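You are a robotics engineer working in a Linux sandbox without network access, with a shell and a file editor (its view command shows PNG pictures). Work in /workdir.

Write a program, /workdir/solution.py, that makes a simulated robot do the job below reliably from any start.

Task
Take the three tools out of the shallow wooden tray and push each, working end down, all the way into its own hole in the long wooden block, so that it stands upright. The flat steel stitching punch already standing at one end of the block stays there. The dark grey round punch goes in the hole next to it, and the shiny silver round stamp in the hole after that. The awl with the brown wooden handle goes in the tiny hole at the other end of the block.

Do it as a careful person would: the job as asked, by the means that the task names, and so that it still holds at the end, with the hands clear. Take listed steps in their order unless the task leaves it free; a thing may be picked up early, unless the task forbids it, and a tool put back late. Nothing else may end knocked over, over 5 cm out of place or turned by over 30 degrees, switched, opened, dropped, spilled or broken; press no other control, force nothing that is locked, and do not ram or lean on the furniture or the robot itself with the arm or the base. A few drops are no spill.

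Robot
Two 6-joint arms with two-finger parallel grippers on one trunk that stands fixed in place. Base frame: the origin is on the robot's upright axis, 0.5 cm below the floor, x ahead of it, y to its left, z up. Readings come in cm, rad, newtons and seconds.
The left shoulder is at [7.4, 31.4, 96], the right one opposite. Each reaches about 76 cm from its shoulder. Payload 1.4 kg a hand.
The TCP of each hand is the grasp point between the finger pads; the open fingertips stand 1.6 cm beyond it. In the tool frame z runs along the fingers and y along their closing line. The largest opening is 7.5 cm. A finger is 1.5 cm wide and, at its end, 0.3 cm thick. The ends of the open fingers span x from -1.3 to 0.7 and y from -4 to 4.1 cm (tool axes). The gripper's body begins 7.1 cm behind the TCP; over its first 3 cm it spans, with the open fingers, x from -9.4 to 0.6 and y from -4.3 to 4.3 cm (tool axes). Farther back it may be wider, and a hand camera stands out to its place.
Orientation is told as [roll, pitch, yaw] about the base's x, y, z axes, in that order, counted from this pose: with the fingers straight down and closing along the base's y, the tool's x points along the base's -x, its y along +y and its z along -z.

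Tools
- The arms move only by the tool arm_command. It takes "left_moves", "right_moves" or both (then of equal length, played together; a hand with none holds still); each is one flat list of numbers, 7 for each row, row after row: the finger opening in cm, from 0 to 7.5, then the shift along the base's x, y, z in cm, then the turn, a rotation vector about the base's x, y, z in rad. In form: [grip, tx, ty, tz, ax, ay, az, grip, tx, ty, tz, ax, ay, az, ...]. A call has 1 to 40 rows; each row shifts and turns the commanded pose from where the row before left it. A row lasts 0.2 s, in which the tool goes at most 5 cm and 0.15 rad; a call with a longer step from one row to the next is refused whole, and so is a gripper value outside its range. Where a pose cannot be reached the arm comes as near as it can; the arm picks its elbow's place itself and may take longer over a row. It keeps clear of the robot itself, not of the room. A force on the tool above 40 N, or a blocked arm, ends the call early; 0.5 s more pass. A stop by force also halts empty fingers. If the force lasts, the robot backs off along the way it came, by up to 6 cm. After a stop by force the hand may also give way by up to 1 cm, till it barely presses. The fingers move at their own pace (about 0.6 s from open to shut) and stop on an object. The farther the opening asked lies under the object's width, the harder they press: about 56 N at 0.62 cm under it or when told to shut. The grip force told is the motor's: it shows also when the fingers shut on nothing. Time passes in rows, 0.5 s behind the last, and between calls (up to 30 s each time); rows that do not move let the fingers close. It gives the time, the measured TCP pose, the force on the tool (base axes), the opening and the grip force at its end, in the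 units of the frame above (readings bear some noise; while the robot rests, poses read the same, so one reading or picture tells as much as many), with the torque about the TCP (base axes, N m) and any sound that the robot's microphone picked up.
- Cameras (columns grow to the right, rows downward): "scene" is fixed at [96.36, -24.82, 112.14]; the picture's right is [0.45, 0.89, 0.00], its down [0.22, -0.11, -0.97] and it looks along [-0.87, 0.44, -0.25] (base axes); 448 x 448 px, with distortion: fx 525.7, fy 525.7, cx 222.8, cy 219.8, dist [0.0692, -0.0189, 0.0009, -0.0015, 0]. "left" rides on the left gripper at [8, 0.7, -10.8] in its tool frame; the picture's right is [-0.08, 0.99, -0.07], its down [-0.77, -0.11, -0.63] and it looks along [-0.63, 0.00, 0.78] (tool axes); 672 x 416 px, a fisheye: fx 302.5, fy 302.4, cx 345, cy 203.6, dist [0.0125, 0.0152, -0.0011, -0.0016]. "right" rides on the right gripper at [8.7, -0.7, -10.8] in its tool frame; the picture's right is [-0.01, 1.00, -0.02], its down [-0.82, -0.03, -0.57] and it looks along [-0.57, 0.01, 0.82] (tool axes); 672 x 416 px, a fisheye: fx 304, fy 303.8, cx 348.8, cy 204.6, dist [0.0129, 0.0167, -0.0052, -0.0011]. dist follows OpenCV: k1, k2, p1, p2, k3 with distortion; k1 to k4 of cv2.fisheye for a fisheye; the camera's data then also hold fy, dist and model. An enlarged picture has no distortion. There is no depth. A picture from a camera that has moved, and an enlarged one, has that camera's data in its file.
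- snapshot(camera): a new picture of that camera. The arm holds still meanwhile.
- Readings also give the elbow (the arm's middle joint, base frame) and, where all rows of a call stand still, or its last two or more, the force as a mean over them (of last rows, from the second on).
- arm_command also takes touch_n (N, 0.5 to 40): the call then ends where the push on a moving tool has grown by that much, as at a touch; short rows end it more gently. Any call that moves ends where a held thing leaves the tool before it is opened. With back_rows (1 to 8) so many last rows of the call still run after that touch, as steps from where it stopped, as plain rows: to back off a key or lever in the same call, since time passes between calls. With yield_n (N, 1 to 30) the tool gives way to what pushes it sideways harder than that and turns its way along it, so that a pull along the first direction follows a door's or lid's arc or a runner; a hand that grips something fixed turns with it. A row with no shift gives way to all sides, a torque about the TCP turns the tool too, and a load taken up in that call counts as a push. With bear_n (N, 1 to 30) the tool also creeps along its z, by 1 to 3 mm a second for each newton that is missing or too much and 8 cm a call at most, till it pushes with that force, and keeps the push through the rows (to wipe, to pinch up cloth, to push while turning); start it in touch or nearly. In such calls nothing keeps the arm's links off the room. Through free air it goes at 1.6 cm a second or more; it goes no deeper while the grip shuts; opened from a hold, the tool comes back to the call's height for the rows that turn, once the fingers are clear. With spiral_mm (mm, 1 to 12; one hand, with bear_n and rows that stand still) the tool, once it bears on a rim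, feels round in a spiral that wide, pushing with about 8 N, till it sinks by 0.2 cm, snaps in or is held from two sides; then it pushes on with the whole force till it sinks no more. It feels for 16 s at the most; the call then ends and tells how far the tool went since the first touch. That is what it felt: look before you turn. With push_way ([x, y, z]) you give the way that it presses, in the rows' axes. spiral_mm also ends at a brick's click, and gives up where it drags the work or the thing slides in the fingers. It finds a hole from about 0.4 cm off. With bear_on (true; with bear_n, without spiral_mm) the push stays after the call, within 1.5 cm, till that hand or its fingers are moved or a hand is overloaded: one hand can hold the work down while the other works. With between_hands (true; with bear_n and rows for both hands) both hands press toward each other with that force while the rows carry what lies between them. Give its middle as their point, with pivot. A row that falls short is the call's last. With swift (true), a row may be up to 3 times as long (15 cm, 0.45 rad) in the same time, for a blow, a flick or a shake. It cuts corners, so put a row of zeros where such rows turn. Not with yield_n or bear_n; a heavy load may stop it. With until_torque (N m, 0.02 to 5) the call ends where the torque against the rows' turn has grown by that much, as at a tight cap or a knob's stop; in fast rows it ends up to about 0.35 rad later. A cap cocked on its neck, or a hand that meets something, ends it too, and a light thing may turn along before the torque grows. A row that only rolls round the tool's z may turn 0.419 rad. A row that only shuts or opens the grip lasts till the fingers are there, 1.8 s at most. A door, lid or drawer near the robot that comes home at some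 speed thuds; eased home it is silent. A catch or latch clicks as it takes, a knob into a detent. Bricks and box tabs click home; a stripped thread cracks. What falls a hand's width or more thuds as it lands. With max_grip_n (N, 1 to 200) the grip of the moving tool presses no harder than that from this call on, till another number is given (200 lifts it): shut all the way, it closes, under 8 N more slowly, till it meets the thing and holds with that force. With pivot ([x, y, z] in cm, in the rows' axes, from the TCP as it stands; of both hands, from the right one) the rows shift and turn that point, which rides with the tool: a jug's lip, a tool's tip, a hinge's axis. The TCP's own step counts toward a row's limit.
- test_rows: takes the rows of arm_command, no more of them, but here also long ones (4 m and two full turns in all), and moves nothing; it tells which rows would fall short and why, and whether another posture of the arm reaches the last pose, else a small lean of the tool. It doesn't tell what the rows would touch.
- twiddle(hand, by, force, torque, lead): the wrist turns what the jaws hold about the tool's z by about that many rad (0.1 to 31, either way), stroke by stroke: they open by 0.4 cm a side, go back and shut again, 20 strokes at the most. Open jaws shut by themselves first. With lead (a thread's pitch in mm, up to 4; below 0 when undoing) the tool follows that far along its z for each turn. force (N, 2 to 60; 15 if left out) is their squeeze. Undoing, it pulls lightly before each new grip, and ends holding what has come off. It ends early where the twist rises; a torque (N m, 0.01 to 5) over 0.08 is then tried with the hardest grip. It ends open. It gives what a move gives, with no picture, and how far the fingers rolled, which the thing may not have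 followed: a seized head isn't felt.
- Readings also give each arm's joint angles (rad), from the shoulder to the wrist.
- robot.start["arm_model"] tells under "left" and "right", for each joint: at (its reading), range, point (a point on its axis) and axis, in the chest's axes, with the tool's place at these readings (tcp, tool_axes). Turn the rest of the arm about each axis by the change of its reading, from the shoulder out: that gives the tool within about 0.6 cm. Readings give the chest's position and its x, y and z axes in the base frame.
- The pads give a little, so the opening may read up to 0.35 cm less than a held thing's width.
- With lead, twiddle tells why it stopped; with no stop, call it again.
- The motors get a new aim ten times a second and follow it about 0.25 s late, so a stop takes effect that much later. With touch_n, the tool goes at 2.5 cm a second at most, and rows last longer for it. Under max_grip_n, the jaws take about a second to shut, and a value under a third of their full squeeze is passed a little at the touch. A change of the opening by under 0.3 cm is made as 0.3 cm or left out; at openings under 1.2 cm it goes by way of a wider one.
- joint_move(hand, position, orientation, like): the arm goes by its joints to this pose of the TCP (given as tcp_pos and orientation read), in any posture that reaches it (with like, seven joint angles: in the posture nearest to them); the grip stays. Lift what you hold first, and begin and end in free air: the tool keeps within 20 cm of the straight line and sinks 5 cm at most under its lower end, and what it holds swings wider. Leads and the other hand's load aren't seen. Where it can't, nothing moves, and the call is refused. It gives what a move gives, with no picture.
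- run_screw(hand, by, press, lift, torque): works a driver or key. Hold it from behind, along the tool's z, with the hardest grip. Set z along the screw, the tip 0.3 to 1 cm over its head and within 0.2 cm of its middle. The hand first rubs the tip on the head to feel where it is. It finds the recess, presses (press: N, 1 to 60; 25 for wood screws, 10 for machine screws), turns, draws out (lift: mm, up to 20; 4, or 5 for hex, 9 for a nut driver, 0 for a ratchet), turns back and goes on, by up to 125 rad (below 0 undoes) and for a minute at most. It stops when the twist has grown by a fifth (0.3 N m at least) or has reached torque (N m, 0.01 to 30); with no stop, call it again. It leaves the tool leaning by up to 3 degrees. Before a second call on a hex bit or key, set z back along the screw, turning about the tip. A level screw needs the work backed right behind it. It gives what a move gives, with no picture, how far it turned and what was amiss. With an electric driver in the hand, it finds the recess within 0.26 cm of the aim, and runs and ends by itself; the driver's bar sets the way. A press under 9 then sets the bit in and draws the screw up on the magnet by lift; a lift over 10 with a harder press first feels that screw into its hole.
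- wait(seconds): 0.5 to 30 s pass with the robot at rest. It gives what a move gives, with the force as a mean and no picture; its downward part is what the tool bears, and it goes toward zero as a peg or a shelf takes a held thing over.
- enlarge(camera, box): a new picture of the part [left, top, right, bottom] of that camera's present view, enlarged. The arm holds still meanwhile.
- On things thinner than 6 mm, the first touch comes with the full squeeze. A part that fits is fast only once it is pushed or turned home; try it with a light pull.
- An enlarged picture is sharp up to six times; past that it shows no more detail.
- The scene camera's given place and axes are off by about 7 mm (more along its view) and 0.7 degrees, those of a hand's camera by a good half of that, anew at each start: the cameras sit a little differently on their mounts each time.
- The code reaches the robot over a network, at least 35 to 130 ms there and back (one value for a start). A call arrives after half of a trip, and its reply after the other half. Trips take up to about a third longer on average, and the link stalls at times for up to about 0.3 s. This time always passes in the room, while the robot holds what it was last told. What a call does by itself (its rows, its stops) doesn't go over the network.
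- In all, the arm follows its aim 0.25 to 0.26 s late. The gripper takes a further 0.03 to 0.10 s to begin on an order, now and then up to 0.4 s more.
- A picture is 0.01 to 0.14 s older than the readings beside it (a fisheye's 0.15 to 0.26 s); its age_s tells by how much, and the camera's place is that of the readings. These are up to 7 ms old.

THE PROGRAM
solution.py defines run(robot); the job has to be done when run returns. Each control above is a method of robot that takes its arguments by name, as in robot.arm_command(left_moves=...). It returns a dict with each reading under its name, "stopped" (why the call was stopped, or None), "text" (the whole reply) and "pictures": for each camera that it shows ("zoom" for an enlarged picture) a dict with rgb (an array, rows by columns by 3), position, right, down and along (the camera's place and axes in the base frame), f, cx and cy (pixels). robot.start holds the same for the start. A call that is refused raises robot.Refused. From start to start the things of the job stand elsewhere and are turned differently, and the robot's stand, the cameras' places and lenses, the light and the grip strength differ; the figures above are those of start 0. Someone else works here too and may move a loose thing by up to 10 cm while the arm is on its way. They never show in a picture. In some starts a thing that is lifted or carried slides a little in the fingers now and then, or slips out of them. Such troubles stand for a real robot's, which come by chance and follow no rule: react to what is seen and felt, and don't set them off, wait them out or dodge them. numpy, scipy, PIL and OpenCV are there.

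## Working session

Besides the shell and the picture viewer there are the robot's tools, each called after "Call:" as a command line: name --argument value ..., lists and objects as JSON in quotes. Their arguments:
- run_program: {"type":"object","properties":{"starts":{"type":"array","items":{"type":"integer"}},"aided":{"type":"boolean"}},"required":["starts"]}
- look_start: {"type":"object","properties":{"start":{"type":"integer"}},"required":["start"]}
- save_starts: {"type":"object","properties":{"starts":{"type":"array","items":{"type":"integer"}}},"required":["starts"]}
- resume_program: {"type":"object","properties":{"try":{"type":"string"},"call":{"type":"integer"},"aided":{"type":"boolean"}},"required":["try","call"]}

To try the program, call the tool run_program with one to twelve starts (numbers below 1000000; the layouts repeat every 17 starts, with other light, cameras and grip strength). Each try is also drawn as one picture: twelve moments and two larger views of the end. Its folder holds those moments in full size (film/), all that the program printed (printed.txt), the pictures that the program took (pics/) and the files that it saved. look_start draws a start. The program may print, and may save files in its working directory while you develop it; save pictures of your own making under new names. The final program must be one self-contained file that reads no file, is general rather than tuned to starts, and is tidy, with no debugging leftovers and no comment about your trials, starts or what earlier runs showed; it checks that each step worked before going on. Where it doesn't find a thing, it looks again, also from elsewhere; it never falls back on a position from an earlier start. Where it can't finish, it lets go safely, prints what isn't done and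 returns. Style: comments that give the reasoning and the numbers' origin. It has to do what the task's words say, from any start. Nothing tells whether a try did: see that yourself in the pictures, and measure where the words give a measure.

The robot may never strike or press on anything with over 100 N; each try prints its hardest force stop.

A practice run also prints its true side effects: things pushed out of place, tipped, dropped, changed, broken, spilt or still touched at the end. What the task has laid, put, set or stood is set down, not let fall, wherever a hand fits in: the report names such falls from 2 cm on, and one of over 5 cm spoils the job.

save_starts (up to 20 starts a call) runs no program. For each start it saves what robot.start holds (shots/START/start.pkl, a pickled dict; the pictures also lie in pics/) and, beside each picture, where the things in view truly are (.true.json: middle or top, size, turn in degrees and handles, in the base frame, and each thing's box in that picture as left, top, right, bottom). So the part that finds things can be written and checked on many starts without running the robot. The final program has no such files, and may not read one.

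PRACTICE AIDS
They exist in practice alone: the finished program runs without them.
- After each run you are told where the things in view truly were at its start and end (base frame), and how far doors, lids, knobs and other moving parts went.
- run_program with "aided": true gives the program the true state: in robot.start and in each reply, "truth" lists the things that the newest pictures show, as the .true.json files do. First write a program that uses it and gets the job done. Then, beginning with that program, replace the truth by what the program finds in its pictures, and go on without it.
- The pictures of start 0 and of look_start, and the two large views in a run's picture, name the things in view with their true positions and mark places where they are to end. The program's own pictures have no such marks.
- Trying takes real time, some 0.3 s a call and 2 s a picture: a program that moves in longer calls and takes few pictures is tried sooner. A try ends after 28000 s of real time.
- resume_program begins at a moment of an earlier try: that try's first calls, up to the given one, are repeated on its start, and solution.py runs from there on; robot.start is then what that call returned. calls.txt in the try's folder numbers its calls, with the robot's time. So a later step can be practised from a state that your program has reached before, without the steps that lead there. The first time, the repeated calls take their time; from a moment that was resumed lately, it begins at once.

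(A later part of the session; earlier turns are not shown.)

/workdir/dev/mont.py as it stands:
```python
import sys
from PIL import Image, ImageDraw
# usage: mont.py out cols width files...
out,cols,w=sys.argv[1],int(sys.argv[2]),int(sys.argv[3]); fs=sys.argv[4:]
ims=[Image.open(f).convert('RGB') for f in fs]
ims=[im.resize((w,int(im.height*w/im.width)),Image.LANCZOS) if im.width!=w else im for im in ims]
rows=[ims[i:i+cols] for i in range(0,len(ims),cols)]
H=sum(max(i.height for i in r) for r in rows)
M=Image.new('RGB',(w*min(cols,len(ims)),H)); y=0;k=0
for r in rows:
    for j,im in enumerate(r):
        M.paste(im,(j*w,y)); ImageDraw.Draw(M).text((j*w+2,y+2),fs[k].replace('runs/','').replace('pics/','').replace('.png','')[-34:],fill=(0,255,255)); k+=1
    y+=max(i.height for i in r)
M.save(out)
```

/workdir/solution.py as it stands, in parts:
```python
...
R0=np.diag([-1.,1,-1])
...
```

```bash
cd /workdir && cat > dev/base0.py <<'E'
import numpy as np, cv2, time, pickle
from scipy.spatial.transform import Rotation as Rot
from scipy import ndimage, optimize
UP=np.array([0.,0,1]); R0=np.diag([-1.,1,-1])
def unit(v):
    v=np.asarray(v,float); return v/np.linalg.norm(v,axis=-1,keepdims=True)
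def rot(v): return Rot.from_rotvec(v).as_matrix()
def rotvec(R): return Rot.from_matrix(R).as_rotvec()
def heading(a): return np.array([np.cos(a),np.sin(a),0.])
LO=np.array([-2.5,-1.536,0.24,-1.536,-1.536,-2.059]); HI=np.array([2.5,2.059,3.054,1.536,1.536,2.059])
BASE={'left':np.array([6,30,96.]),'right':np.array([6,-30,96.])}
def fk(h,q):
    e=heading(q[0]); N=np.cross(UP,e)
    d=lambda t: np.sin(t)*e+np.cos(t)*UP
    th=q[1]+q[2]+q[3]
    W=BASE[h]+2*e+26.4*d(q[1])+25.225*d(q[1]+q[2]-0.2403)+7.4*d(th)
    A=d(th+np.pi/2); z=np.cos(q[4])*d(th)+np.sin(q[4])*N; y0=np.cross(z,A)
    x=np.cos(q[5])*A+np.sin(q[5])*y0
    return W+4.4*x+16.63*z, np.column_stack([x,np.cross(z,x),z])
def ik(h,p,R):
    x,z=R[:,0],R[:,2]
    W=p-4.4*x-16.63*z-BASE[h]
    q1=np.arctan2(W[1],W[0]); e=heading(q1); N=np.array([-e[1],e[0],0])
    th=np.arctan2(z@e,z[2])%(2*np.pi); s=np.arcsin(np.clip(z@N,-1,1))
    A=np.cos(th)*e-np.sin(th)*UP
    r=np.arctan2(-A@R[:,1],x@A)
    a,b=W@e-2-7.4*np.sin(th),W[2]-7.4*np.cos(th)
    c=(a*a+b*b-26.4**2-25.225**2)/(2*26.4*25.225)
    if abs(c)>=1: return None
    k=np.arccos(c)
    q2=np.arctan2(a,b)-np.arctan2(25.225*np.sin(k),26.4+25.225*c)
    q3=k+0.2403
    return np.array([q1,q2,q3,th-q2-q3,s,r])
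def margin(q):
    return -1 if q is None else float(np.minimum(q-LO,HI-q).min())
def pose(r,h):
    return np.array(r[h+'_tcp_pos'],float), Rot.from_euler('xyz',r[h+'_orientation']).as_matrix()@R0
class Cam:
    def __init__(s,pic):
        s.rgb=pic.get('rgb'); s.p=np.array(pic['position'],float)
        M=np.column_stack([pic['right'],pic['down'],pic['along']]); u,_,v=np.linalg.svd(M); s.R=u@v
        s.f=np.array([pic['f'],pic.get('fy',pic['f'])]); s.c=np.array([pic['cx'],pic['cy']]); s.model=pic.get('model'); s.k=np.array(pic.get('dist',[0]*4))
    def proj_c(s,X):
        if s.model=='fisheye':
            r=np.hypot(X[...,0],X[...,1])+1e-9; t=np.arctan2(r,X[...,2]); k=s.k
            td=t*(1+k[0]*t**2+k[1]*t**4+k[2]*t**6+k[3]*t**8)
            return X[...,:2]*(td/r)[...,None]*s.f+s.c
        return X[...,:2]/X[...,2:]*s.f+s.c
    def proj(s,P): return s.proj_c((np.asarray(P,float)-s.p)@s.R)
    def ray(s,uv):
        m=(np.asarray(uv,float)-s.c)/s.f
        if s.model=='fisheye':
            td=np.linalg.norm(m,axis=-1,keepdims=True)+1e-9; t=td.copy(); k=s.k
            for _ in range(8): t=td/(1+k[0]*t**2+k[1]*t**4+k[2]*t**6+k[3]*t**8)
            d=np.concatenate([m/td*np.sin(t),np.cos(t)],-1)
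        else: d=unit(np.concatenate([m,np.ones_like(m[...,:1])],-1))
        return d@s.R.T
    def hit(s,uv,z):
        d=s.ray(uv); return s.p+d*((z-s.p[2])/d[...,2:])
class Arm:
    def __init__(s,robot,h):
        s.robot,s.h=robot,h; s.g=7.5; s.take(robot.start)
        c=Cam(robot.start['pictures'][h]); s.lens=c
        s.cp=s.R.T@(c.p-s.p); s.cR=s.R.T@c.R
    def take(s,r):
        s.r=r; s.p,s.R=pose(r,s.h); s.gap=r[s.h+'_finger_gap']; s.F=np.array(r[s.h+'_wrist_force']); return r
    def send(s,rows,**kw):
        for i in range(0,len(rows),40):
            r=s.take(s.robot.arm_command(**{s.h+'_moves':[float(x) for row in rows[i:i+40] for x in row]},**kw))
            extra=[l for l in r['text'].split('\n') if not l.startswith(('left_','right_','chest','time_s','truth')) and 'joints allow' not in l]
            if r['stopped'] or extra: print('   !!',s.h,r['stopped'],extra)
            if r['stopped']: break
        return r
    def path(s,poses,**kw):
        rows=[]; p,R=s.p,s.R
        for p1,R1 in poses:
            rows.append([s.g,*(p1-p),*rotvec(R1@R.T)]); p,R=p1,R1
        r=s.send(rows,**kw)
        print(f'  {s.h} t={r["time_s"]} to',p.round(2),'err',(s.p-p).round(2),np.degrees(rotvec(s.R@R.T)).round(1),'F',s.F,'gap',s.gap)
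        return r
    def line(s,p,R=None,step=3.,**kw):
        R=s.R if R is None else R
        d=p-s.p; w=rotvec(R@s.R.T); n=int(max(np.linalg.norm(d)/step,np.linalg.norm(w)/0.1))+1
        return s.path([(s.p+d*i/n,rot(w*i/n)@s.R) for i in range(1,n+1)],**kw)
    def swing(s,p,R,**kw):
        q0,q1=ik(s.h,s.p,s.R),ik(s.h,p,R); n=2
        while True:
            P=[fk(s.h,q0+(q1-q0)*(0.5-0.5*np.cos(np.pi*i/n))) for i in range(n+1)]
            if all(np.linalg.norm(b[0]-a[0])<4.5 and np.linalg.norm(rotvec(b[1]@a[1].T))<0.14 for a,b in zip(P,P[1:])): break
            n+=1
        return s.path(P[1:],**kw)
    def grip(s,g,**kw):
        s.g=g; return s.send([[g,0,0,0,0,0,0]],**kw)
    def cam(s):
        c=s.lens; c.p=s.p+s.R@s.cp; c.R=s.R@s.cR; return c
    def zoom(s,P,half):
        u,v=s.cam().proj(P)
        u=np.clip(u,half,672-half); v=np.clip(v,half,416-half)
        return s.robot.enlarge(camera=s.h,box=[int(u-half),int(v-half),int(u-half)+2*half,int(v-half)+2*half])
def hold_R(t,side,a,sign):
    # t tip direction, side: unit vector from the axis to the hand; t = sin a z + sign cos a x
    z=np.sin(a)*t-np.cos(a)*side; x=sign*(np.cos(a)*t+np.sin(a)*side)
    return np.column_stack([x,np.cross(z,x),z])
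E
cat > dev/feas.py <<'E'
import sys; sys.path.insert(0,'dev')
from base0 import *
import json
d=pickle.load(open('shots/0/start.pkl','rb'))
for h in BASE:
    p,R=pose(d,h); q=ik(h,p,R); print(q.round(3),d[h+'_joint angles'],fk(h,q)[0]-p,np.abs(fk(h,q)[1]-R).max())
D=np.radians
def truth(s):
    th={}
    for c in ['scene','left','right']:
        for t in json.load(open(f'shots/{s}/pics/000_{c}.true.json'))['things']: th.setdefault(t['name'],t)
    return th
for s in range(17):
    th=truth(s); o=f'{s:2d} '
    for n,hn in [('round hole punch','round hole punch hole'),('star stamp','star stamp hole'),('scratch awl','awl hole')]:
        c=np.array(th[n]['centre'])
        ty=th['finished work tray']['yaw']
        t=heading(D(ty+90)) if 'awl' not in n else heading(D(ty+180+(45 if th[n]['tilt']==86 else 0)))
        g=c+t*(1.5 if 'awl' not in n else -1)
        for h in BASE:
            best=(-1,)
            for sign in (1,-1):
              for a in range(-25,30,5):
                for roll in range(-10,11,5) if 'awl' not in n else range(-20,21,5):
                    R=hold_R(t,rot(t*D(roll))@UP,D(a),sign); p=g-1.2*R[:,2]
                    m=min(margin(ik(h,p,R)),margin(ik(h,p-4*R[:,2],R)))
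                    sc=min(m,0.25)-0.001*(abs(a)+2*abs(roll))
                    if sc>best[0]: best=(sc,m,sign,a,roll)
            o+=f'{h[0]}:'+(f'{best[1]:.2f},{best[2]:+d},{best[3]:+03d},{best[4]:+03d} ' if len(best)>1 else ' '*16)
        o+='| '
    print(o)
E
python3 dev/feas.py
```

```text
[0.763 0.061 1.674 1.4   0.01  0.759] [-0.763, 0.061, 0.0, 1.674, 1.4, 1.581, -0.761] [1.06581410e-14 7.10542736e-15 0.00000000e+00] 5.230191280070073e-16
[0.804 0.377 1.28  1.485 0.002 0.802] [0.805, 0.375, 0.0, 1.281, 1.484, 1.569, 0.803] [ 3.55271368e-15  7.54951657e-15 -1.42108547e-14] 4.440892098500626e-16
 0 l:0.51,-1,+00,+00 r:                | l:0.50,-1,+00,+00 r:                | l:0.49,+1,+00,+00 r:0.30,+1,+05,-15 | 
 1 l:0.47,-1,+00,+00 r:                | l:0.47,-1,+00,+00 r:                | l:0.49,+1,+00,+00 r:0.29,-1,+25,-05 | 
 2 l:0.34,-1,+00,+00 r:0.28,-1,+20,+00 | l:0.31,-1,+05,+00 r:0.39,-1,+15,+00 | l:0.28,+1,-10,+00 r:0.32,-1,+05,-05 | 
 3 l:0.40,-1,+15,+00 r:0.34,-1,+25,+10 | l:0.58,-1,+20,+00 r:0.30,-1,+20,+00 | l:0.26,-1,-10,-05 r:0.30,-1,+10,+00 | 
 4 l:0.44,-1,+00,+00 r:                | l:0.39,-1,+00,+00 r:                | l:0.36,+1,+00,+00 r:0.04,+1,+25,-20 | 
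 5 l:0.48,-1,+00,+00 r:-0.40,+1,+20,+00 | l:0.38,-1,+00,+00 r:0.40,-1,+25,+05 | l:0.38,+1,-05,+00 r:0.29,-1,+10,-10 | 
 6 l:0.34,-1,+00,+00 r:                | l:0.29,-1,+00,+00 r:                | l:0.30,+1,+00,+00 r:-0.05,+1,+25,-20 | 
 7 l:0.44,-1,+00,+00 r:0.35,-1,+20,+10 | l:0.37,-1,+00,+00 r:0.28,-1,+10,+05 | l:0.33,+1,+00,+00 r:0.32,-1,+10,+00 | 
 8 l:0.42,-1,+20,+00 r:0.34,-1,+20,+00 | l:0.31,-1,+25,-05 r:0.25,-1,+15,+00 | l:-0.96,-1,-10,-05 r:0.28,+1,-20,+00 | 
 9 l:0.28,-1,+05,+00 r:0.29,-1,+10,+05 | l:0.38,-1,+10,+00 r:0.26,-1,+05,+00 | l:0.26,+1,-15,+00 r:0.27,-1,+00,+00 | 
10 l:0.36,-1,+05,+00 r:                | l:0.39,-1,+05,+00 r:                | l:0.35,+1,+00,+00 r:-0.45,+1,+25,-20 | 
11 l:0.30,-1,+00,+00 r:0.47,-1,+20,+00 | l:0.40,-1,+10,+00 r:0.30,-1,+10,+00 | l:0.29,+1,-10,+00 r:0.27,-1,+00,+00 | 
12 l:0.26,-1,+00,+00 r:                | l:0.31,-1,+05,+00 r:-0.50,+1,+25,+10 | l:0.41,+1,-10,+00 r:                | 
13 l:0.45,-1,+00,+00 r:                | l:0.42,-1,+00,+00 r:                | l:0.44,+1,+00,+00 r:                | 
14 l:0.33,-1,+00,+00 r:                | l:0.40,-1,+05,+00 r:-0.36,+1,+25,+10 | l:0.30,+1,-05,+00 r:0.25,-1,+20,-20 | 
15 l:0.39,-1,+10,+00 r:0.30,-1,+20,+00 | l:0.46,-1,+15,+00 r:0.29,-1,+10,+00 | l:0.37,+1,-25,+00 r:0.31,-1,+05,+00 | 
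16 l:0.27,-1,+05,+00 r:0.32,-1,+15,+00 | l:0.29,-1,+10,+00 r:0.40,-1,+10,+00 | l:0.45,+1,-15,+00 r:0.30,+1,+00,+00 | 
```

```bash
cd /workdir && cat > dev/e1.py <<'E'
D=np.radians
def view_pose(arm,P,az,el,dist):
    a=np.cos(el)*heading(az)-np.sin(el)*UP
    r=unit(np.cross(UP,a)); Rc=np.column_stack([r,np.cross(a,r),a])
    R=Rc@arm.cR.T
    return P-dist*a-R@arm.cp,R
def best_view(arm,P,az0,el0,d0):
    best=None
    for az in az0+D(np.arange(-40,41,10)):
        for el in el0+D(np.arange(-30,11,5)):
            for d in d0+np.arange(-3,13,3):
                p,R=view_pose(arm,P,az,el,d); q=ik(arm.h,p,R)
                if margin(q)<0.12 or q[2]<0.6 or p[2]<zt+13: continue
                c=abs(az-az0)+2*abs(el-el0)+0.03*abs(d-d0)
                if best is None or c<best[0]: best=(c,p,R,np.degrees([az,el]),d)
    print('view',best[3:])
    return best[1:3]
def run(robot):
    global zt
    T={t['name']:t for t in robot.start['truth']}
    L,Rr=Arm(robot,'left'),Arm(robot,'right')
    tray=np.array(T['finished work tray']['centre']); blk=np.array(T['tool block']['centre']); zt=blk[2]-2
    hole=np.array(T['star stamp hole']['top'])+[0,0,3.2]
    nrm=D(T['tool block']['yaw']+90)
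    d=tray-BASE['left']; az=np.arctan2(d[1],d[0])
    L.swing(*best_view(L,tray,az,D(60),30))
    robot.snapshot(camera='left'); L.zoom(tray,125)
    L.grip(0); L.zoom(L.p+1.0*L.R[:,2],60); L.grip(7.5)
    d=hole-BASE['right']; az=np.arctan2(d[1],d[0])
    for a,daz,hh in [(45,0,12),(60,0.3,12),(35,-0.2,14),(45,0,11)]:
        R=hold_R(-UP,-heading(az+daz),D(a),1)
        if margin(ik('right',hole+UP*hh,R))<0.05: continue
        Rr.swing(hole+UP*hh,R)
        Rr.zoom(hole+UP*2,135)
    for da in (0,0.4):
        L.swing(*best_view(L,hole+3*UP,nrm-D(50)+da,D(35),32))
        L.zoom(hole+3*UP,80)
    robot.snapshot(camera='left')
    L.zoom(Rr.p-5*Rr.R[:,2],140)
    for ax in range(3):
        p0=Rr.p.copy(); Ra=Rr.R.copy(); c=0
        for st in [0.1,0.1,0.1,0.1,0.2,0,-0.1,-0.1,-0.1,-0.1,-0.2]:
            v=np.zeros(3); v[ax]=st; c+=st
            r=Rr.send([[7.5,*v,0,0,0]])
            print(ax,round(c,2),(Rr.p-p0).round(2),np.degrees(rotvec(Rr.R@Ra.T)).round(2),Rr.F,r['time_s'])
    for i in range(3):
        r=Rr.take(robot.wait(seconds=1)); print('wait',(Rr.p-p0).round(2),np.degrees(rotvec(Rr.R@Ra.T)).round(2),Rr.F,r['time_s'])
    Rr.zoom(hole+UP*2,135)
E
cat dev/base0.py dev/e1.py > solution.py
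```

```text
(no output)
```

Call:
run_program --starts '[2]' --aided true

```text
start 2: the program ran to its end; ended at 48 s after 57 calls; force stops 0; side effects: none; picture: runs/003_start2/film.png
truly, at the start (base frame, cm): round hole punch middle [42.2, 10.5, 82.0], turned -77.0 degrees; round hole punch hole top [49.2, -21.6, 81.7], turned -105.0 degrees; star stamp middle [43.5, 4.5, 82.0], turned -77.0 degrees; star stamp hole top [48.0, -26.2, 81.7], turned -105.0 degrees; scratch awl middle [45.3, 1.0, 82.7], turned -179.0 degrees; awl hole top [46.7, -30.9, 81.7], turned -105.0 degrees; stitching punch middle [50.5, -17.0, 87.2], turned -115.0 degrees; tool block middle [48.6, -23.9, 82.9], turned -105.0 degrees; finished work tray middle [44.7, 4.6, 82.2], turned -77.0 degrees; spare harness needle middle [57.2, -16.4, 80.9], turned -95.0 degrees; spare harness needle middle [59.1, -15.9, 80.9], turned -115.0 degrees; broken needle point middle [60.9, -12.1, 80.9], turned -105.0 degrees; punching pad middle [66.4, 43.7, 84.5], turned -91.0 degrees; granite slab middle [66.4, 43.7, 82.5], turned -88.0 degrees; waxed thread middle [63.1, -27.9, 81.0]; spare harness needle middle [64.0, -12.8, 80.9], turned -64.0 degrees
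truly, at the end (base frame, cm): round hole punch middle [42.2, 10.5, 82.0], turned -77.0 degrees; round hole punch hole top [49.2, -21.6, 81.7], turned -105.0 degrees; star stamp middle [43.5, 4.5, 82.0], turned -77.0 degrees; star stamp hole top [48.0, -26.2, 81.7], turned -105.0 degrees; scratch awl middle [45.3, 1.0, 82.7], turned -179.0 degrees; awl hole top [46.7, -30.9, 81.7], turned -105.0 degrees; stitching punch middle [50.5, -17.0, 87.2], turned -115.0 degrees; tool block middle [48.6, -23.9, 82.9], turned -105.0 degrees; spare harness needle middle [57.2, -16.4, 80.9], turned -95.0 degrees; spare harness needle middle [59.1, -15.9, 80.9], turned -115.0 degrees; waxed thread middle [63.1, -27.9, 81.0]; car key fob unlock button middle [67.2, -21.7, 82.5], slid to -0.0 (shut 0.0, open 0.1); broken needle point middle [60.9, -12.1, 80.9], turned -105.0 degrees; car key fob lock button middle [68.0, -22.8, 82.5], slid to -0.0 (shut 0.0, open 0.1); spare harness needle middle [64.0, -12.8, 80.9], turned -64.0 degrees; leather key fob holder middle [68.9, -21.4, 82.0], turned -146.0 degrees
truly, parts that move: clamp screw turns from 0 (shut) to 720 (open) degrees: 0 at the start, 0 to 0 on the way, 0 at the end; clamp jaw slides from 0 (shut) to 8 (open) mm: 0 at the start, 0 to 0 on the way, 0 at the end; car key fob unlock button slides from 0 (shut) to 1 (open) mm: -0 at the start, -0 to -0 on the way, -0 at the end; car key fob lock button slides from 0 (shut) to 1 (open) mm: -0 at the start, -0 to -0 on the way, -0 at the end; pliers handle turns from 11 (shut) to 0 (open) degrees: 11 at the start, 11 to 11 on the way, 11 at the end
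left t=17.4 to [ 36.12 -15.27  96.88] err [-0.   -0.05 -1.13] [ 0.8  1.  -0.5] F [ 4.1 -6.3  1. ] gap 7.5
0 0.1 [ 0.05 -0.12 -0.09] [-0.    0.06 -0.11] [-3.  -0.1 -1.2] 18.4
0 0.2 [ 0.14 -0.1  -0.05] [-0.    0.06 -0.11] [-3.7  1.1 -0.4] 19.2
0 0.3 [ 0.29 -0.12 -0.03] [-0.    0.06 -0.11] [-4.   0.2 -2.1] 20.0
0 0.4 [ 0.35 -0.12 -0.12] [-0.01  0.17 -0.06] [-4.8  0.5 -1.6] 20.8
0 0.6 [ 0.56 -0.1  -0.14] [-0.01  0.17 -0.06] [-3.6  0.3 -1.2] 21.5
0 0.6 [ 0.56 -0.1  -0.14] [-0.01  0.17 -0.06] [-3.6  0.9 -1.9] 22.3
0 0.5 [ 0.55 -0.1  -0.13] [-0.01  0.17 -0.06] [-2.   0.5 -0.6] 23.1
0 0.4 [ 0.55 -0.1  -0.12] [-0.01  0.11 -0.11] [-0.3  0.5 -1.1] 23.9
0 0.3 [ 0.55 -0.09 -0.11] [-0.01  0.11 -0.11] [ 2.9 -0.3  0.9] 24.6
0 0.2 [ 0.54 -0.1  -0.12] [-0.01  0.11 -0.11] [2.  0.5 1. ] 25.4
0 0.0 [ 0.28 -0.11 -0.4 ] [-0.05  0.57  0.  ] [3.3 1.1 0.8] 26.2
1 0.1 [0.   0.02 0.  ] [0. 0. 0.] [ 3.   1.2 -0.3] 27.0
1 0.2 [0.01 0.13 0.05] [ 0.01 -0.11  0.11] [ 1.9 -0.2 -0.3] 27.7
1 0.3 [0.01 0.15 0.05] [ 0.01 -0.11  0.11] [ 1.2 -0.2 -1. ] 28.5
1 0.4 [0.   0.22 0.08] [ 0.01 -0.11  0.11] [ 2.  -0.4 -1.2] 29.3
1 0.6 [-0.03  0.41  0.06] [ 0.01 -0.11  0.23] [ 2.5 -0.8  0.6] 30.2
1 0.6 [-0.03  0.42  0.06] [-0.07 -0.12  0.26] [ 1.9 -0.4  0. ] 30.9
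1 0.5 [-0.03  0.41  0.09] [-0.07 -0.12  0.26] [3.8 0.2 0.2] 31.7
1 0.4 [-0.03  0.34  0.1 ] [-0.07 -0.12  0.26] [4.2 0.3 0.8] 32.5
1 0.3 [-0.01  0.2   0.08] [-0.07 -0.12  0.15] [ 1.5  1.4 -1.7] 33.3
1 0.2 [-0.01  0.23  0.08] [-0.11 -0.12  0.22] [ 3.3  0.5 -0.7] 34.1
1 0.0 [-0.01  0.09  0.18] [-0.19 -0.19  0.2 ] [-0.4  1.6 -1. ] 34.9
2 0.1 [-0.01 -0.01  0.01] [0. 0. 0.] [ 2.   0.4 -1.3] 35.6
2 0.2 [-0.13 -0.02 -0.03] [-0.07  0.28 -0.04] [ 0.1  0.6 -1.3] 36.4
2 0.3 [-0.13 -0.01 -0.03] [-0.07  0.28 -0.04] [ 1.5  0.6 -1.5] 37.2
2 0.4 [-0.24 -0.02  0.04] [-0.08  0.4  -0.04] [ 0.7  0.7 -0.7] 38.0
2 0.6 [-0.36 -0.06 -0.03] [-0.07  0.8  -0.  ] [ 0.   0.7 -2.9] 38.8
2 0.6 [-0.36 -0.06 -0.03] [-0.07  0.8  -0.  ] [-0.5  1.5 -3. ] 39.5
2 0.5 [-0.36 -0.06 -0.03] [-0.07  0.8  -0.  ] [ 0.4  0.8 -2.2] 40.3
2 0.4 [-0.36 -0.06 -0.04] [-0.07  0.8  -0.  ] [ 1.6  1.2 -1. ] 41.1
2 0.3 [-0.36 -0.04 -0.05] [-0.07  0.8  -0.  ] [ 0.2 -0.1 -0.2] 41.9
2 0.2 [-0.36 -0.04 -0.05] [-0.07  0.8  -0.  ] [ 0.4  0.2 -0.4] 42.7
2 0.0 [-0.28 -0.06  0.  ] [-0.12  0.45 -0.08] [-0.1  0.2  1.8] 43.5
wait [-0.26 -0.05  0.02] [-0.12  0.45 -0.08] [1.4 1.3 0.2] 45.0
wait [-0.26 -0.05  0.02] [-0.12  0.45 -0.08] [1.3 0.5 0.2] 46.6
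wait [-0.26 -0.05  0.02] [-0.12  0.45 -0.08] [0.8 0.7 0.6] 48.2
```

```bash
cd /workdir && head -16 runs/003_start2/printed.txt; ls runs/003_start2/pics | grep png | tr '\n' ' '; python3 dev/mont.py dev/m.png 3 600 $(ls runs/003_start2/pics/*zoom.png | head -9)
```

```text
view (array([-33.27812175,  55.        ]), np.int64(30))
  left t=3.3 to [37.81  9.31 96.41] err [-0.03  0.42  0.18] [ 0.2 -0.1 -0. ] F [-4.   2.4 -0.7] gap 7.5
  right t=8.3 to [ 48.  -26.2  96.9] err [-0.05  0.27  0.52] [ 0.1 -0.1  0.2] F [-0.4  0.9  0.3] gap 7.5
  right t=10.0 to [ 48.  -26.2  96.9] err [-0.04 -0.22 -0.43] [ 0.  -0.5 -0.3] F [-4.4  0.  -2.2] gap 7.5
  right t=12.2 to [ 48.  -26.2  98.9] err [ 0.26 -0.17 -0.37] [0.  1.  0.1] F [ 5.  -0.7  1.6] gap 7.5
  right t=13.3 to [ 48.  -26.2  95.9] err [-0.24  0.3   0.34] [ 0.3 -0.8 -0.3] F [-6.2  0.7 -2.1] gap 7.5
view (array([-65.,  25.]), np.int64(32))
  left t=15.9 to [ 41.32 -11.5   96.88] err [ 0.09 -0.17 -0.02] [ 0.1 -0.   0.4] F [ 4.8 -4.8  2.7] gap 7.5
view (array([-42.08168819,  25.        ]), np.int64(32))
  left t=17.4 to [ 36.12 -15.27  96.88] err [-0.   -0.05 -1.13] [ 0.8  1.  -0.5] F [ 4.1 -6.3  1. ] gap 7.5
0 0.1 [ 0.05 -0.12 -0.09] [-0.    0.06 -0.11] [-3.  -0.1 -1.2] 18.4
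0 0.2 [ 0.14 -0.1  -0.05] [-0.    0.06 -0.11] [-3.7  1.1 -0.4] 19.2
0 0.3 [ 0.29 -0.12 -0.03] [-0.    0.06 -0.11] [-4.   0.2 -2.1] 20.0
0 0.4 [ 0.35 -0.12 -0.12] [-0.01  0.17 -0.06] [-4.8  0.5 -1.6] 20.8
0 0.6 [ 0.56 -0.1  -0.14] [-0.01  0.17 -0.06] [-3.6  0.3 -1.2] 21.5
0 0.6 [ 0.56 -0.1  -0.14] [-0.01  0.17 -0.06] [-3.6  0.9 -1.9] 22.3
000_left.png 000_right.png 000_scene.png 002_left.png 003_zoom.png 005_zoom.png 009_zoom.png 011_zoom.png 014_zoom.png 016_zoom.png 018_zoom.png 021_zoom.png 022_left.png 023_zoom.png 065_zoom.png 
```

View /workdir/dev/m.png

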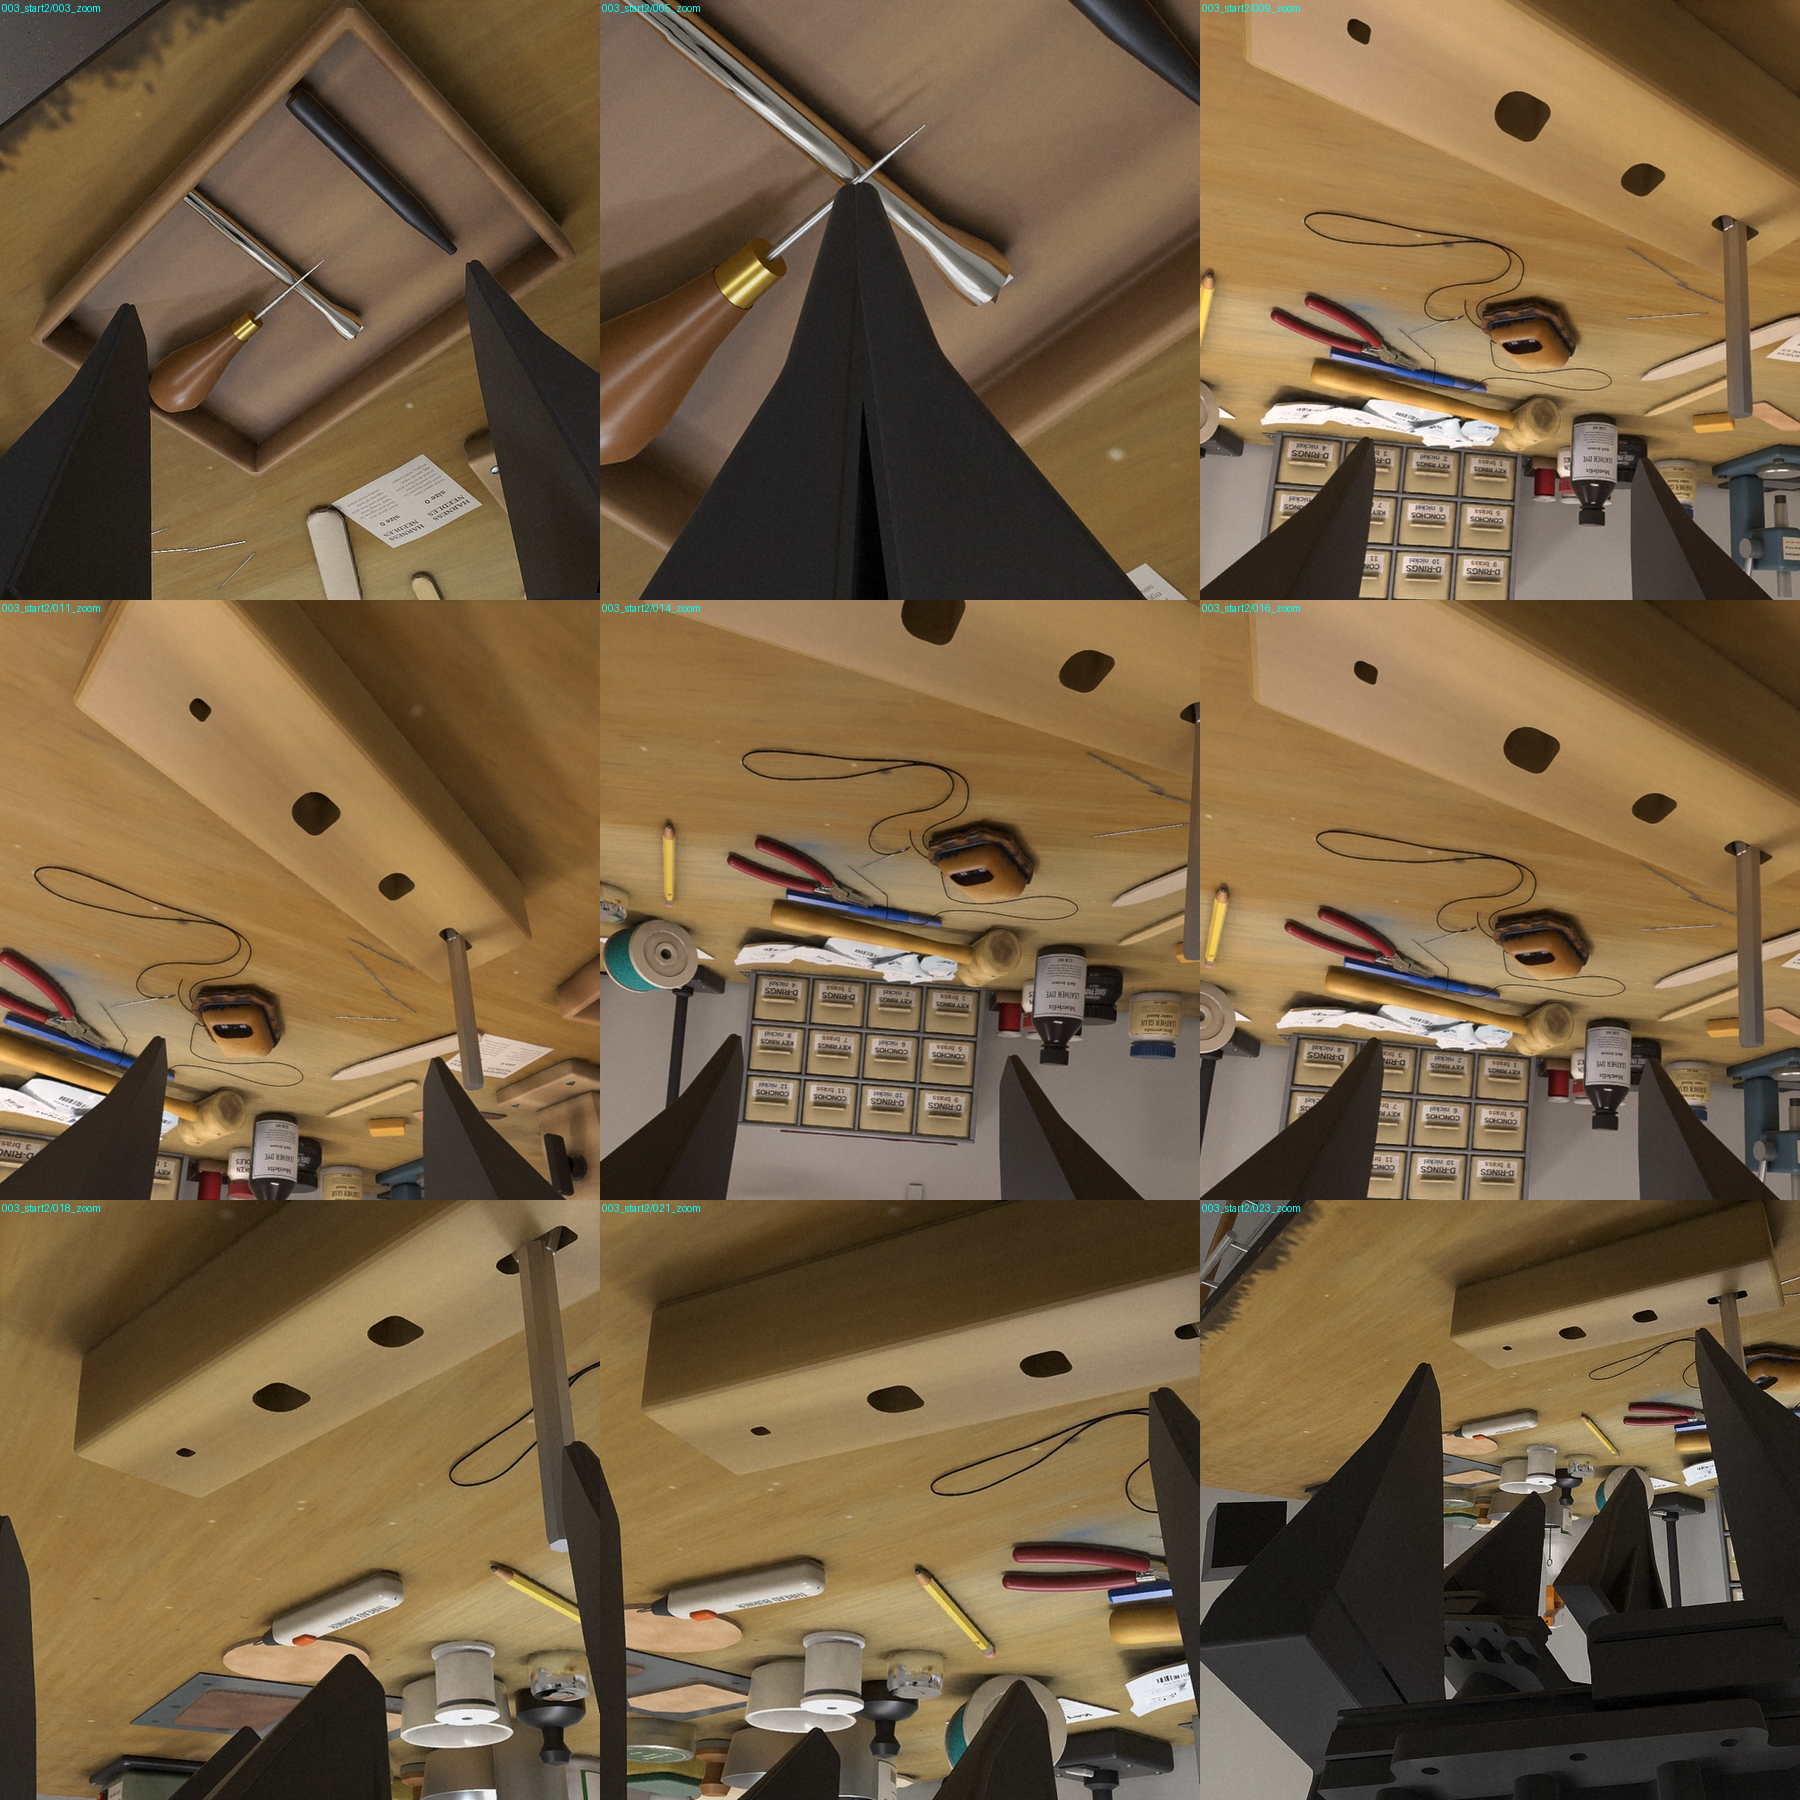

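```bash
cd /workdir && cat > dev/holes0.py <<'E'
import sys; sys.path.insert(0,'dev')
from base0 import *
import json,glob
from PIL import Image
def load(f):
    d=json.load(open(f.replace('.png','.json'))); d['rgb']=np.array(Image.open(f).convert('RGB')); return Cam(d)
def outline(g,uv,rad):
    # dark blob near uv -> subpixel outline
    gs=cv2.GaussianBlur(g,(0,0),1.0)
    k=int(rad*3)|1
    bg=cv2.morphologyEx(gs,cv2.MORPH_CLOSE,np.ones((k,k),np.uint8))
    m=(gs<0.6*bg).astype(np.uint8)
    n,lab,st,ce=cv2.connectedComponentsWithStats(m)
    ok=[i for i in range(1,n) if 0.25*rad*rad<st[i,4]<6*rad*rad]
    i=min(ok,key=lambda i:np.linalg.norm(ce[i]-uv))
    if st[i,1]==0 or np.linalg.norm(ce[i]-uv)>110: return None
    c=cv2.findContours((lab==i).astype(np.uint8),cv2.RETR_EXTERNAL,cv2.CHAIN_APPROX_NONE)[0][0][:,0].astype(float)
    t=unit(np.roll(c,-2,0)-np.roll(c,2,0)); nn=np.c_[-t[:,1],t[:,0]]
    nn*=np.sign(((c-ce[i])*nn).sum(1))[:,None]
    s=np.arange(-3,3.01,0.25); P=c[:,None]+nn[:,None]*s[None,:,None]
    v=ndimage.map_coordinates(g,[P[...,1],P[...,0]],order=1)
    lo,hi=v[:,:3].mean(1),v[:,-3:].mean(1)
    fr=((v-lo[:,None])/(hi-lo)[:,None]).mean(1)
    return c+nn*((0.5-fr)*6.25)[:,None]
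def sdf(P,w,r):
    q=np.abs(P)-(w/2-r); return np.linalg.norm(np.maximum(q,0),axis=-1)+np.minimum(q.max(-1),0)-r
if __name__=='__main__':
    c0=np.array([47.97,-26.23,84.9]); ax=heading(np.radians(75)); ay=np.cross(UP,ax)
    H=[c0+4.8*ax,c0,c0-4.8*ax]; W=[1.3,1.5,0.6]
    V=[]
    for n in ['009','011','016','018','021','065']:
        c=load(f'runs/003_start2/pics/{n}_zoom.png'); g=c.rgb.astype(np.float32).mean(2)
        O=[outline(g,c.proj(h),c.f[0]*w/2/((h-c.p)@c.R[:,2])) for h,w in zip(H,W)]
        print(n,c.f,c.c,[None if o is None else (o.mean(0)-c.proj(h)).round(0) for o,h in zip(O,H)])
        V.append((n,c,O))
    def res(x):
        out=[]
        for j,(n,c,O) in enumerate(V):
            y=x[6+6*j:12+6*j]; Rm=rot(y[3:]); p=c.p+y[:3]
            for k,o in enumerate(O):
                if o is None: continue
                d=c.ray(o)@Rm.T; P=p+d*((84.9-p[2])/d[:,2:])-H[k]
                out.append(sdf(np.c_[P@ax,P@ay],x[k],x[3+k])/0.01)
            out.append(y/np.array([3,3,3,.2,.2,.2]))
        return np.concatenate(out)
    s=optimize.least_squares(res,np.r_[W,.4,.4,.2,np.zeros(6*len(V))],x_scale='jac')
    print(s.x[:6].round(3),np.sqrt(np.mean(s.fun**2)))
    sd=np.sqrt(np.diag(np.linalg.inv(s.jac.T@s.jac)))
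    for j,(n,c,O) in enumerate(V):
        y=s.x[6+6*j:12+6*j]; print(n,y[:3].round(2),np.degrees(y[3:]).round(2),'sd',sd[6+6*j:9+6*j].round(2),np.degrees(sd[9+6*j:12+6*j]).round(2))
E
python3 dev/holes0.py
```

```text
009 [553. 553.] [378.1 530.8] [array([10., 18.]), array([10., 14.]), array([5., 9.])]
011 [553.8 553.8] [369.2 530.1] [array([ 4., 11.]), array([3., 7.]), array([-0.,  1.])]
016 [551.9 551.9] [386.7 531.4] [array([17., 16.]), array([16., 11.]), array([11.,  5.])]
018 [1229.8 1229.8] [343.5 340.5] [array([-24., -16.]), array([-24., -18.]), array([-27., -18.])]
021 [1221.8 1221.8] [330.7 279.9] [array([-10.,  -9.]), array([-10., -11.]), array([-11., -12.])]
065 [552.2 552.2] [383.9 531. ] [array([12., 19.]), array([11., 15.]), array([ 7., 10.])]
[ 1.289  1.543  0.553 -2.792  0.527  0.179] 3.1084974935534784Traceback (most recent call last):
  File "/workdir/dev/holes0.py", line 48, in <module>
    sd=np.sqrt(np.diag(np.linalg.inv(s.jac.T@s.jac)))
                       ~~~~~~~~~~~~~^^^^^^^^^^^^^^^
    ainv = _umath_linalg.inv(a, signature=signature)
    raise LinAlgError("Singular matrix")
numpy.linalg.LinAlgError: Singular matrix
```

```bash
cd /workdir && sed -i "s/,x_scale='jac')/,method='lm')/" dev/holes0.py && cat >> dev/holes0.py <<'E'
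    im=np.full((500,1500,3),255,np.uint8); col=[(255,0,0),(0,160,0),(0,0,255),(0,0,0),(255,0,255),(0,180,180)]
    for j,(n,c,O) in enumerate(V):
        y=s.x[6+6*j:12+6*j]; Rm=rot(y[3:]); p=c.p+y[:3]
        for k,o in enumerate(O):
            d=c.ray(o)@Rm.T; P=p+d*((84.9-p[2])/d[:,2:])-H[k]
            for a,b in np.c_[P@ax,P@ay]: cv2.circle(im,(int(250+500*k+a*280),int(250+b*280)),1,col[j],-1)
    Image.fromarray(im).save('dev/m.png')
E
python3 dev/holes0.py | tail -7
```

```text
009 [553. 553.] [378.1 530.8] [array([10., 18.]), array([10., 14.]), array([5., 9.])]
011 [553.8 553.8] [369.2 530.1] [array([ 4., 11.]), array([3., 7.]), array([-0.,  1.])]
016 [551.9 551.9] [386.7 531.4] [array([17., 16.]), array([16., 11.]), array([11.,  5.])]
018 [1229.8 1229.8] [343.5 340.5] [array([-24., -16.]), array([-24., -18.]), array([-27., -18.])]
021 [1221.8 1221.8] [330.7 279.9] [array([-10.,  -9.]), array([-10., -11.]), array([-11., -12.])]
065 [552.2 552.2] [383.9 531. ] [array([12., 19.]), array([11., 15.]), array([ 7., 10.])]
[ 1.289  1.543  0.553 -0.601  0.527  0.179] 3.108497493567254Traceback (most recent call last):
  File "/workdir/dev/holes0.py", line 48, in <module>
    sd=np.sqrt(np.diag(np.linalg.inv(s.jac.T@s.jac)))
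                       ~~~~~~~~~~~~~^^^^^^^^^^^^^^^
    ainv = _umath_linalg.inv(a, signature=signature)
    raise LinAlgError("Singular matrix")
numpy.linalg.LinAlgError: Singular matrix
```

View /workdir/dev/m.png

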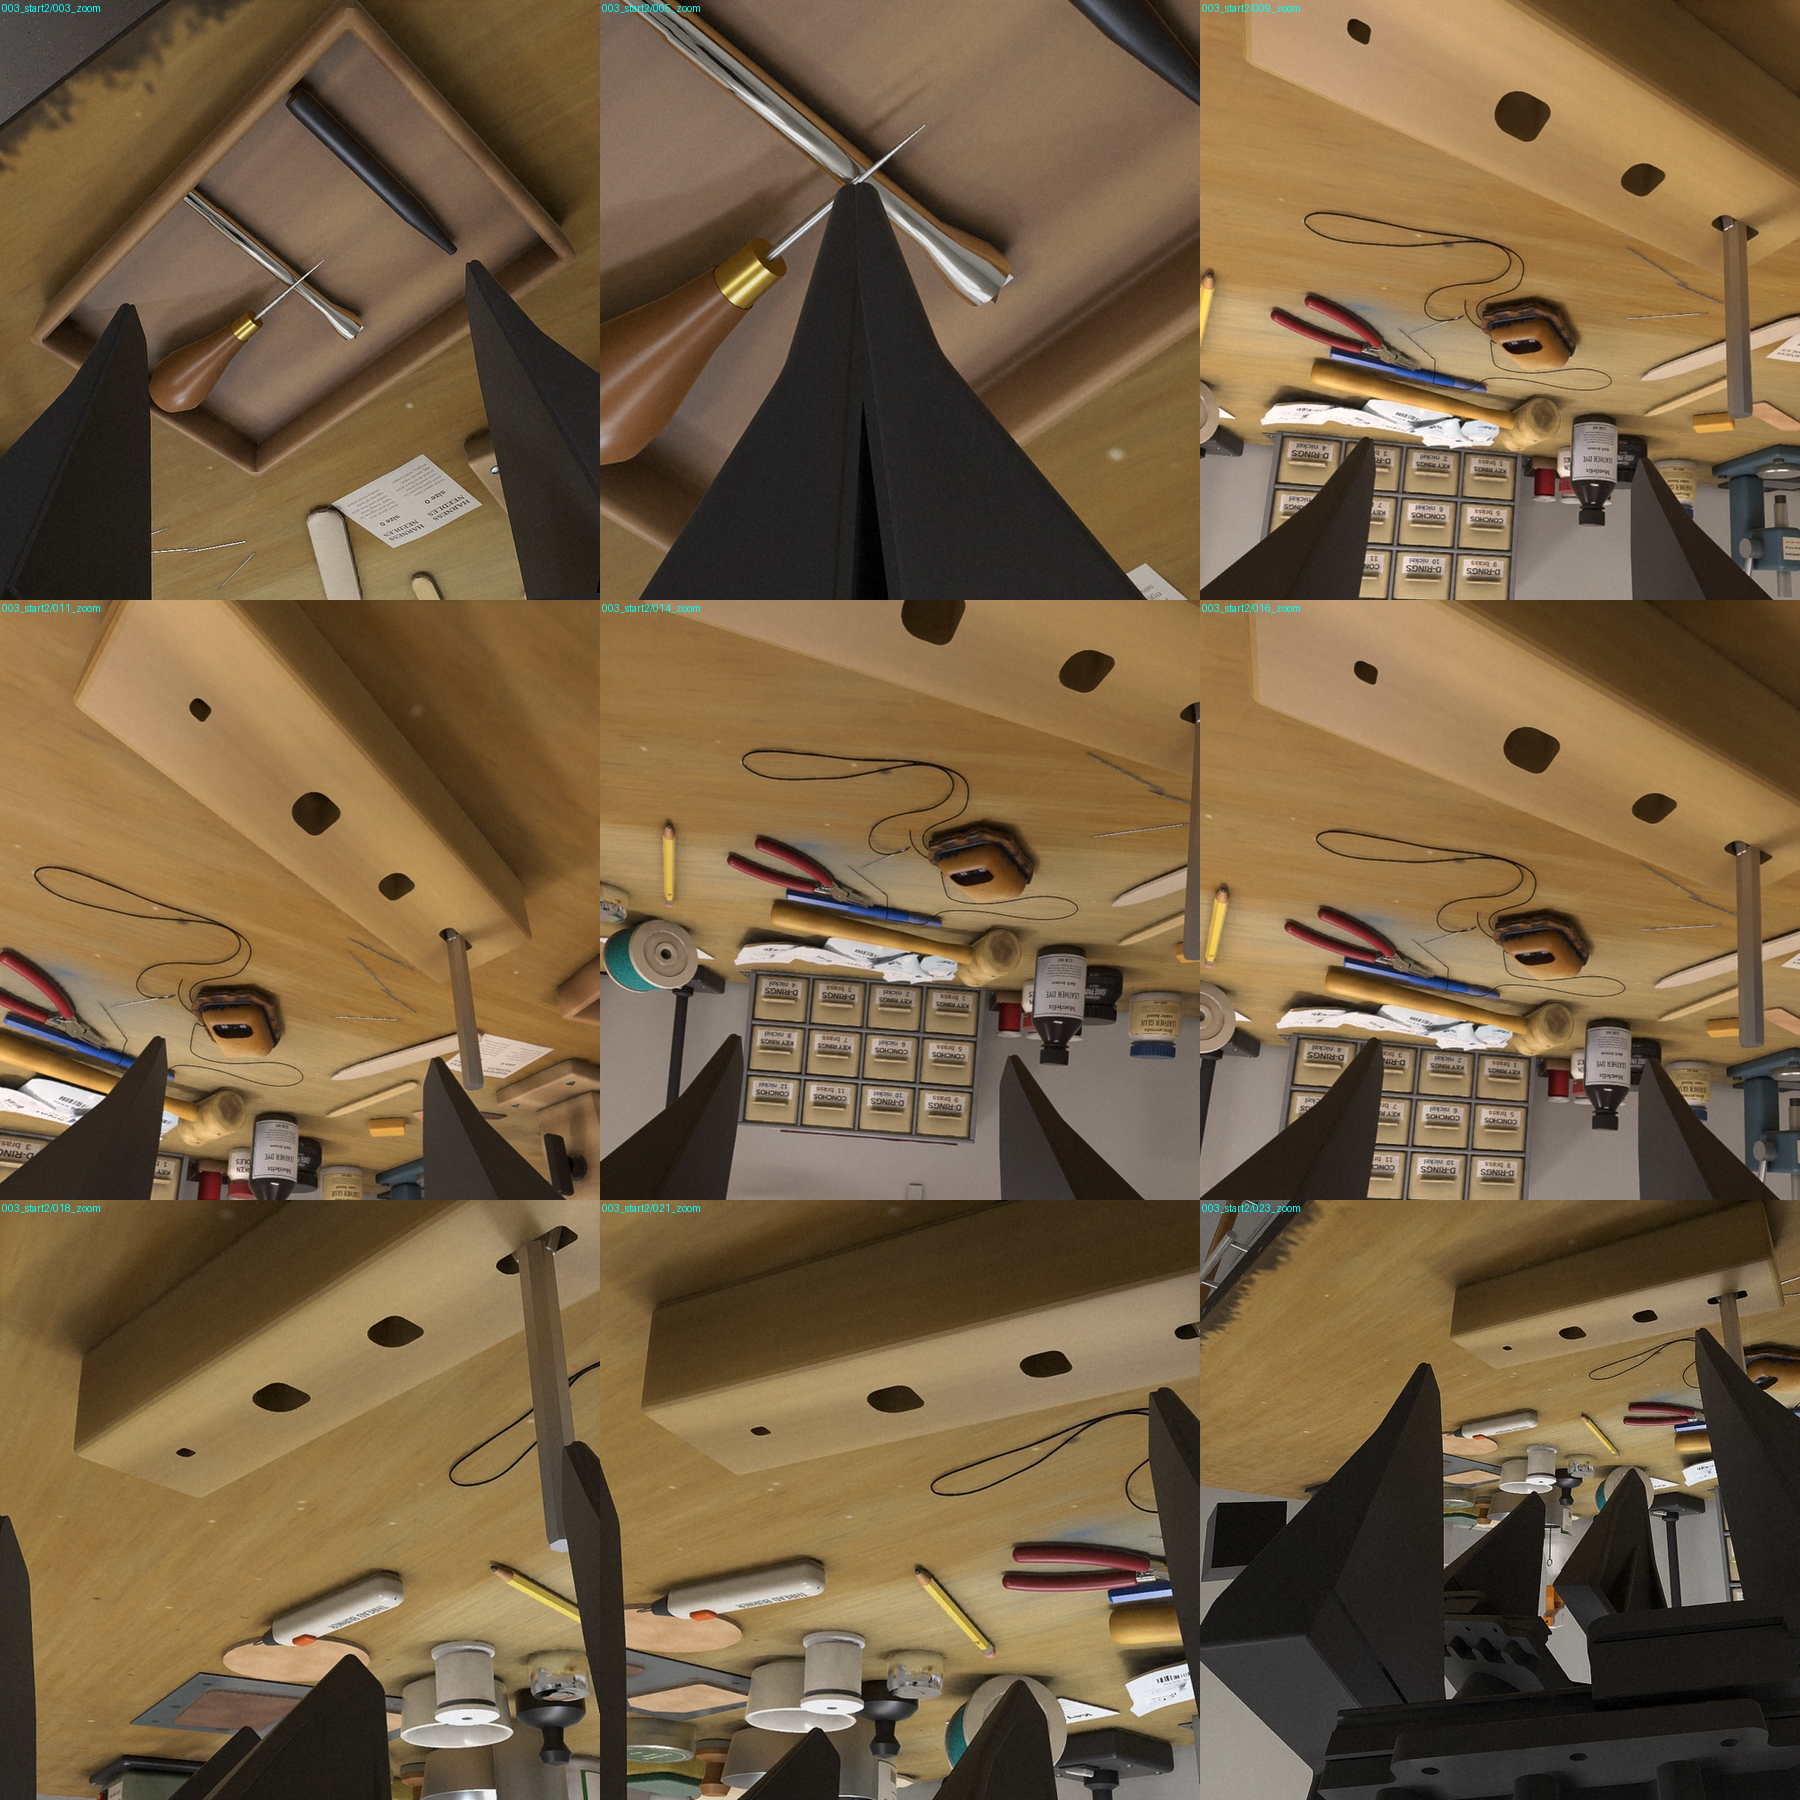

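```bash
cd /workdir && sed -i "s/x\[k\],x\[3+k\])/x[k],abs(x[3+k]))/" dev/holes0.py && python3 dev/holes0.py | tail -7
```

```text
[ 1.349  1.545  0.554 -0.46   0.528  0.18 ] 2.203591136517777
009 [ 0.89 -0.59 -0.48] [0.05 1.72 1.49] sd [0.02 0.02 0.02] [0.05 0.08 0.04]
011 [ 0.9  -0.28 -0.68] [0.34 1.23 1.37] sd [0.03 0.02 0.03] [0.06 0.12 0.04]
016 [ 0.92 -0.63 -0.48] [-0.27  1.42  1.25] sd [0.02 0.02 0.02] [0.04 0.07 0.04]
018 [-0.32 -0.07  0.58] [ 0.04 -0.08  1.96] sd [0.04 0.01 0.05] [0.06 0.06 0.05]
021 [-0.35 -0.3   0.28] [-0.16 -0.03  1.48] sd [0.04 0.04 0.04] [0.06 0.04 0.08]
065 [ 0.88 -0.61 -0.51] [-0.07  1.64  1.48] sd [0.02 0.02 0.02] [0.05 0.07 0.05]
```

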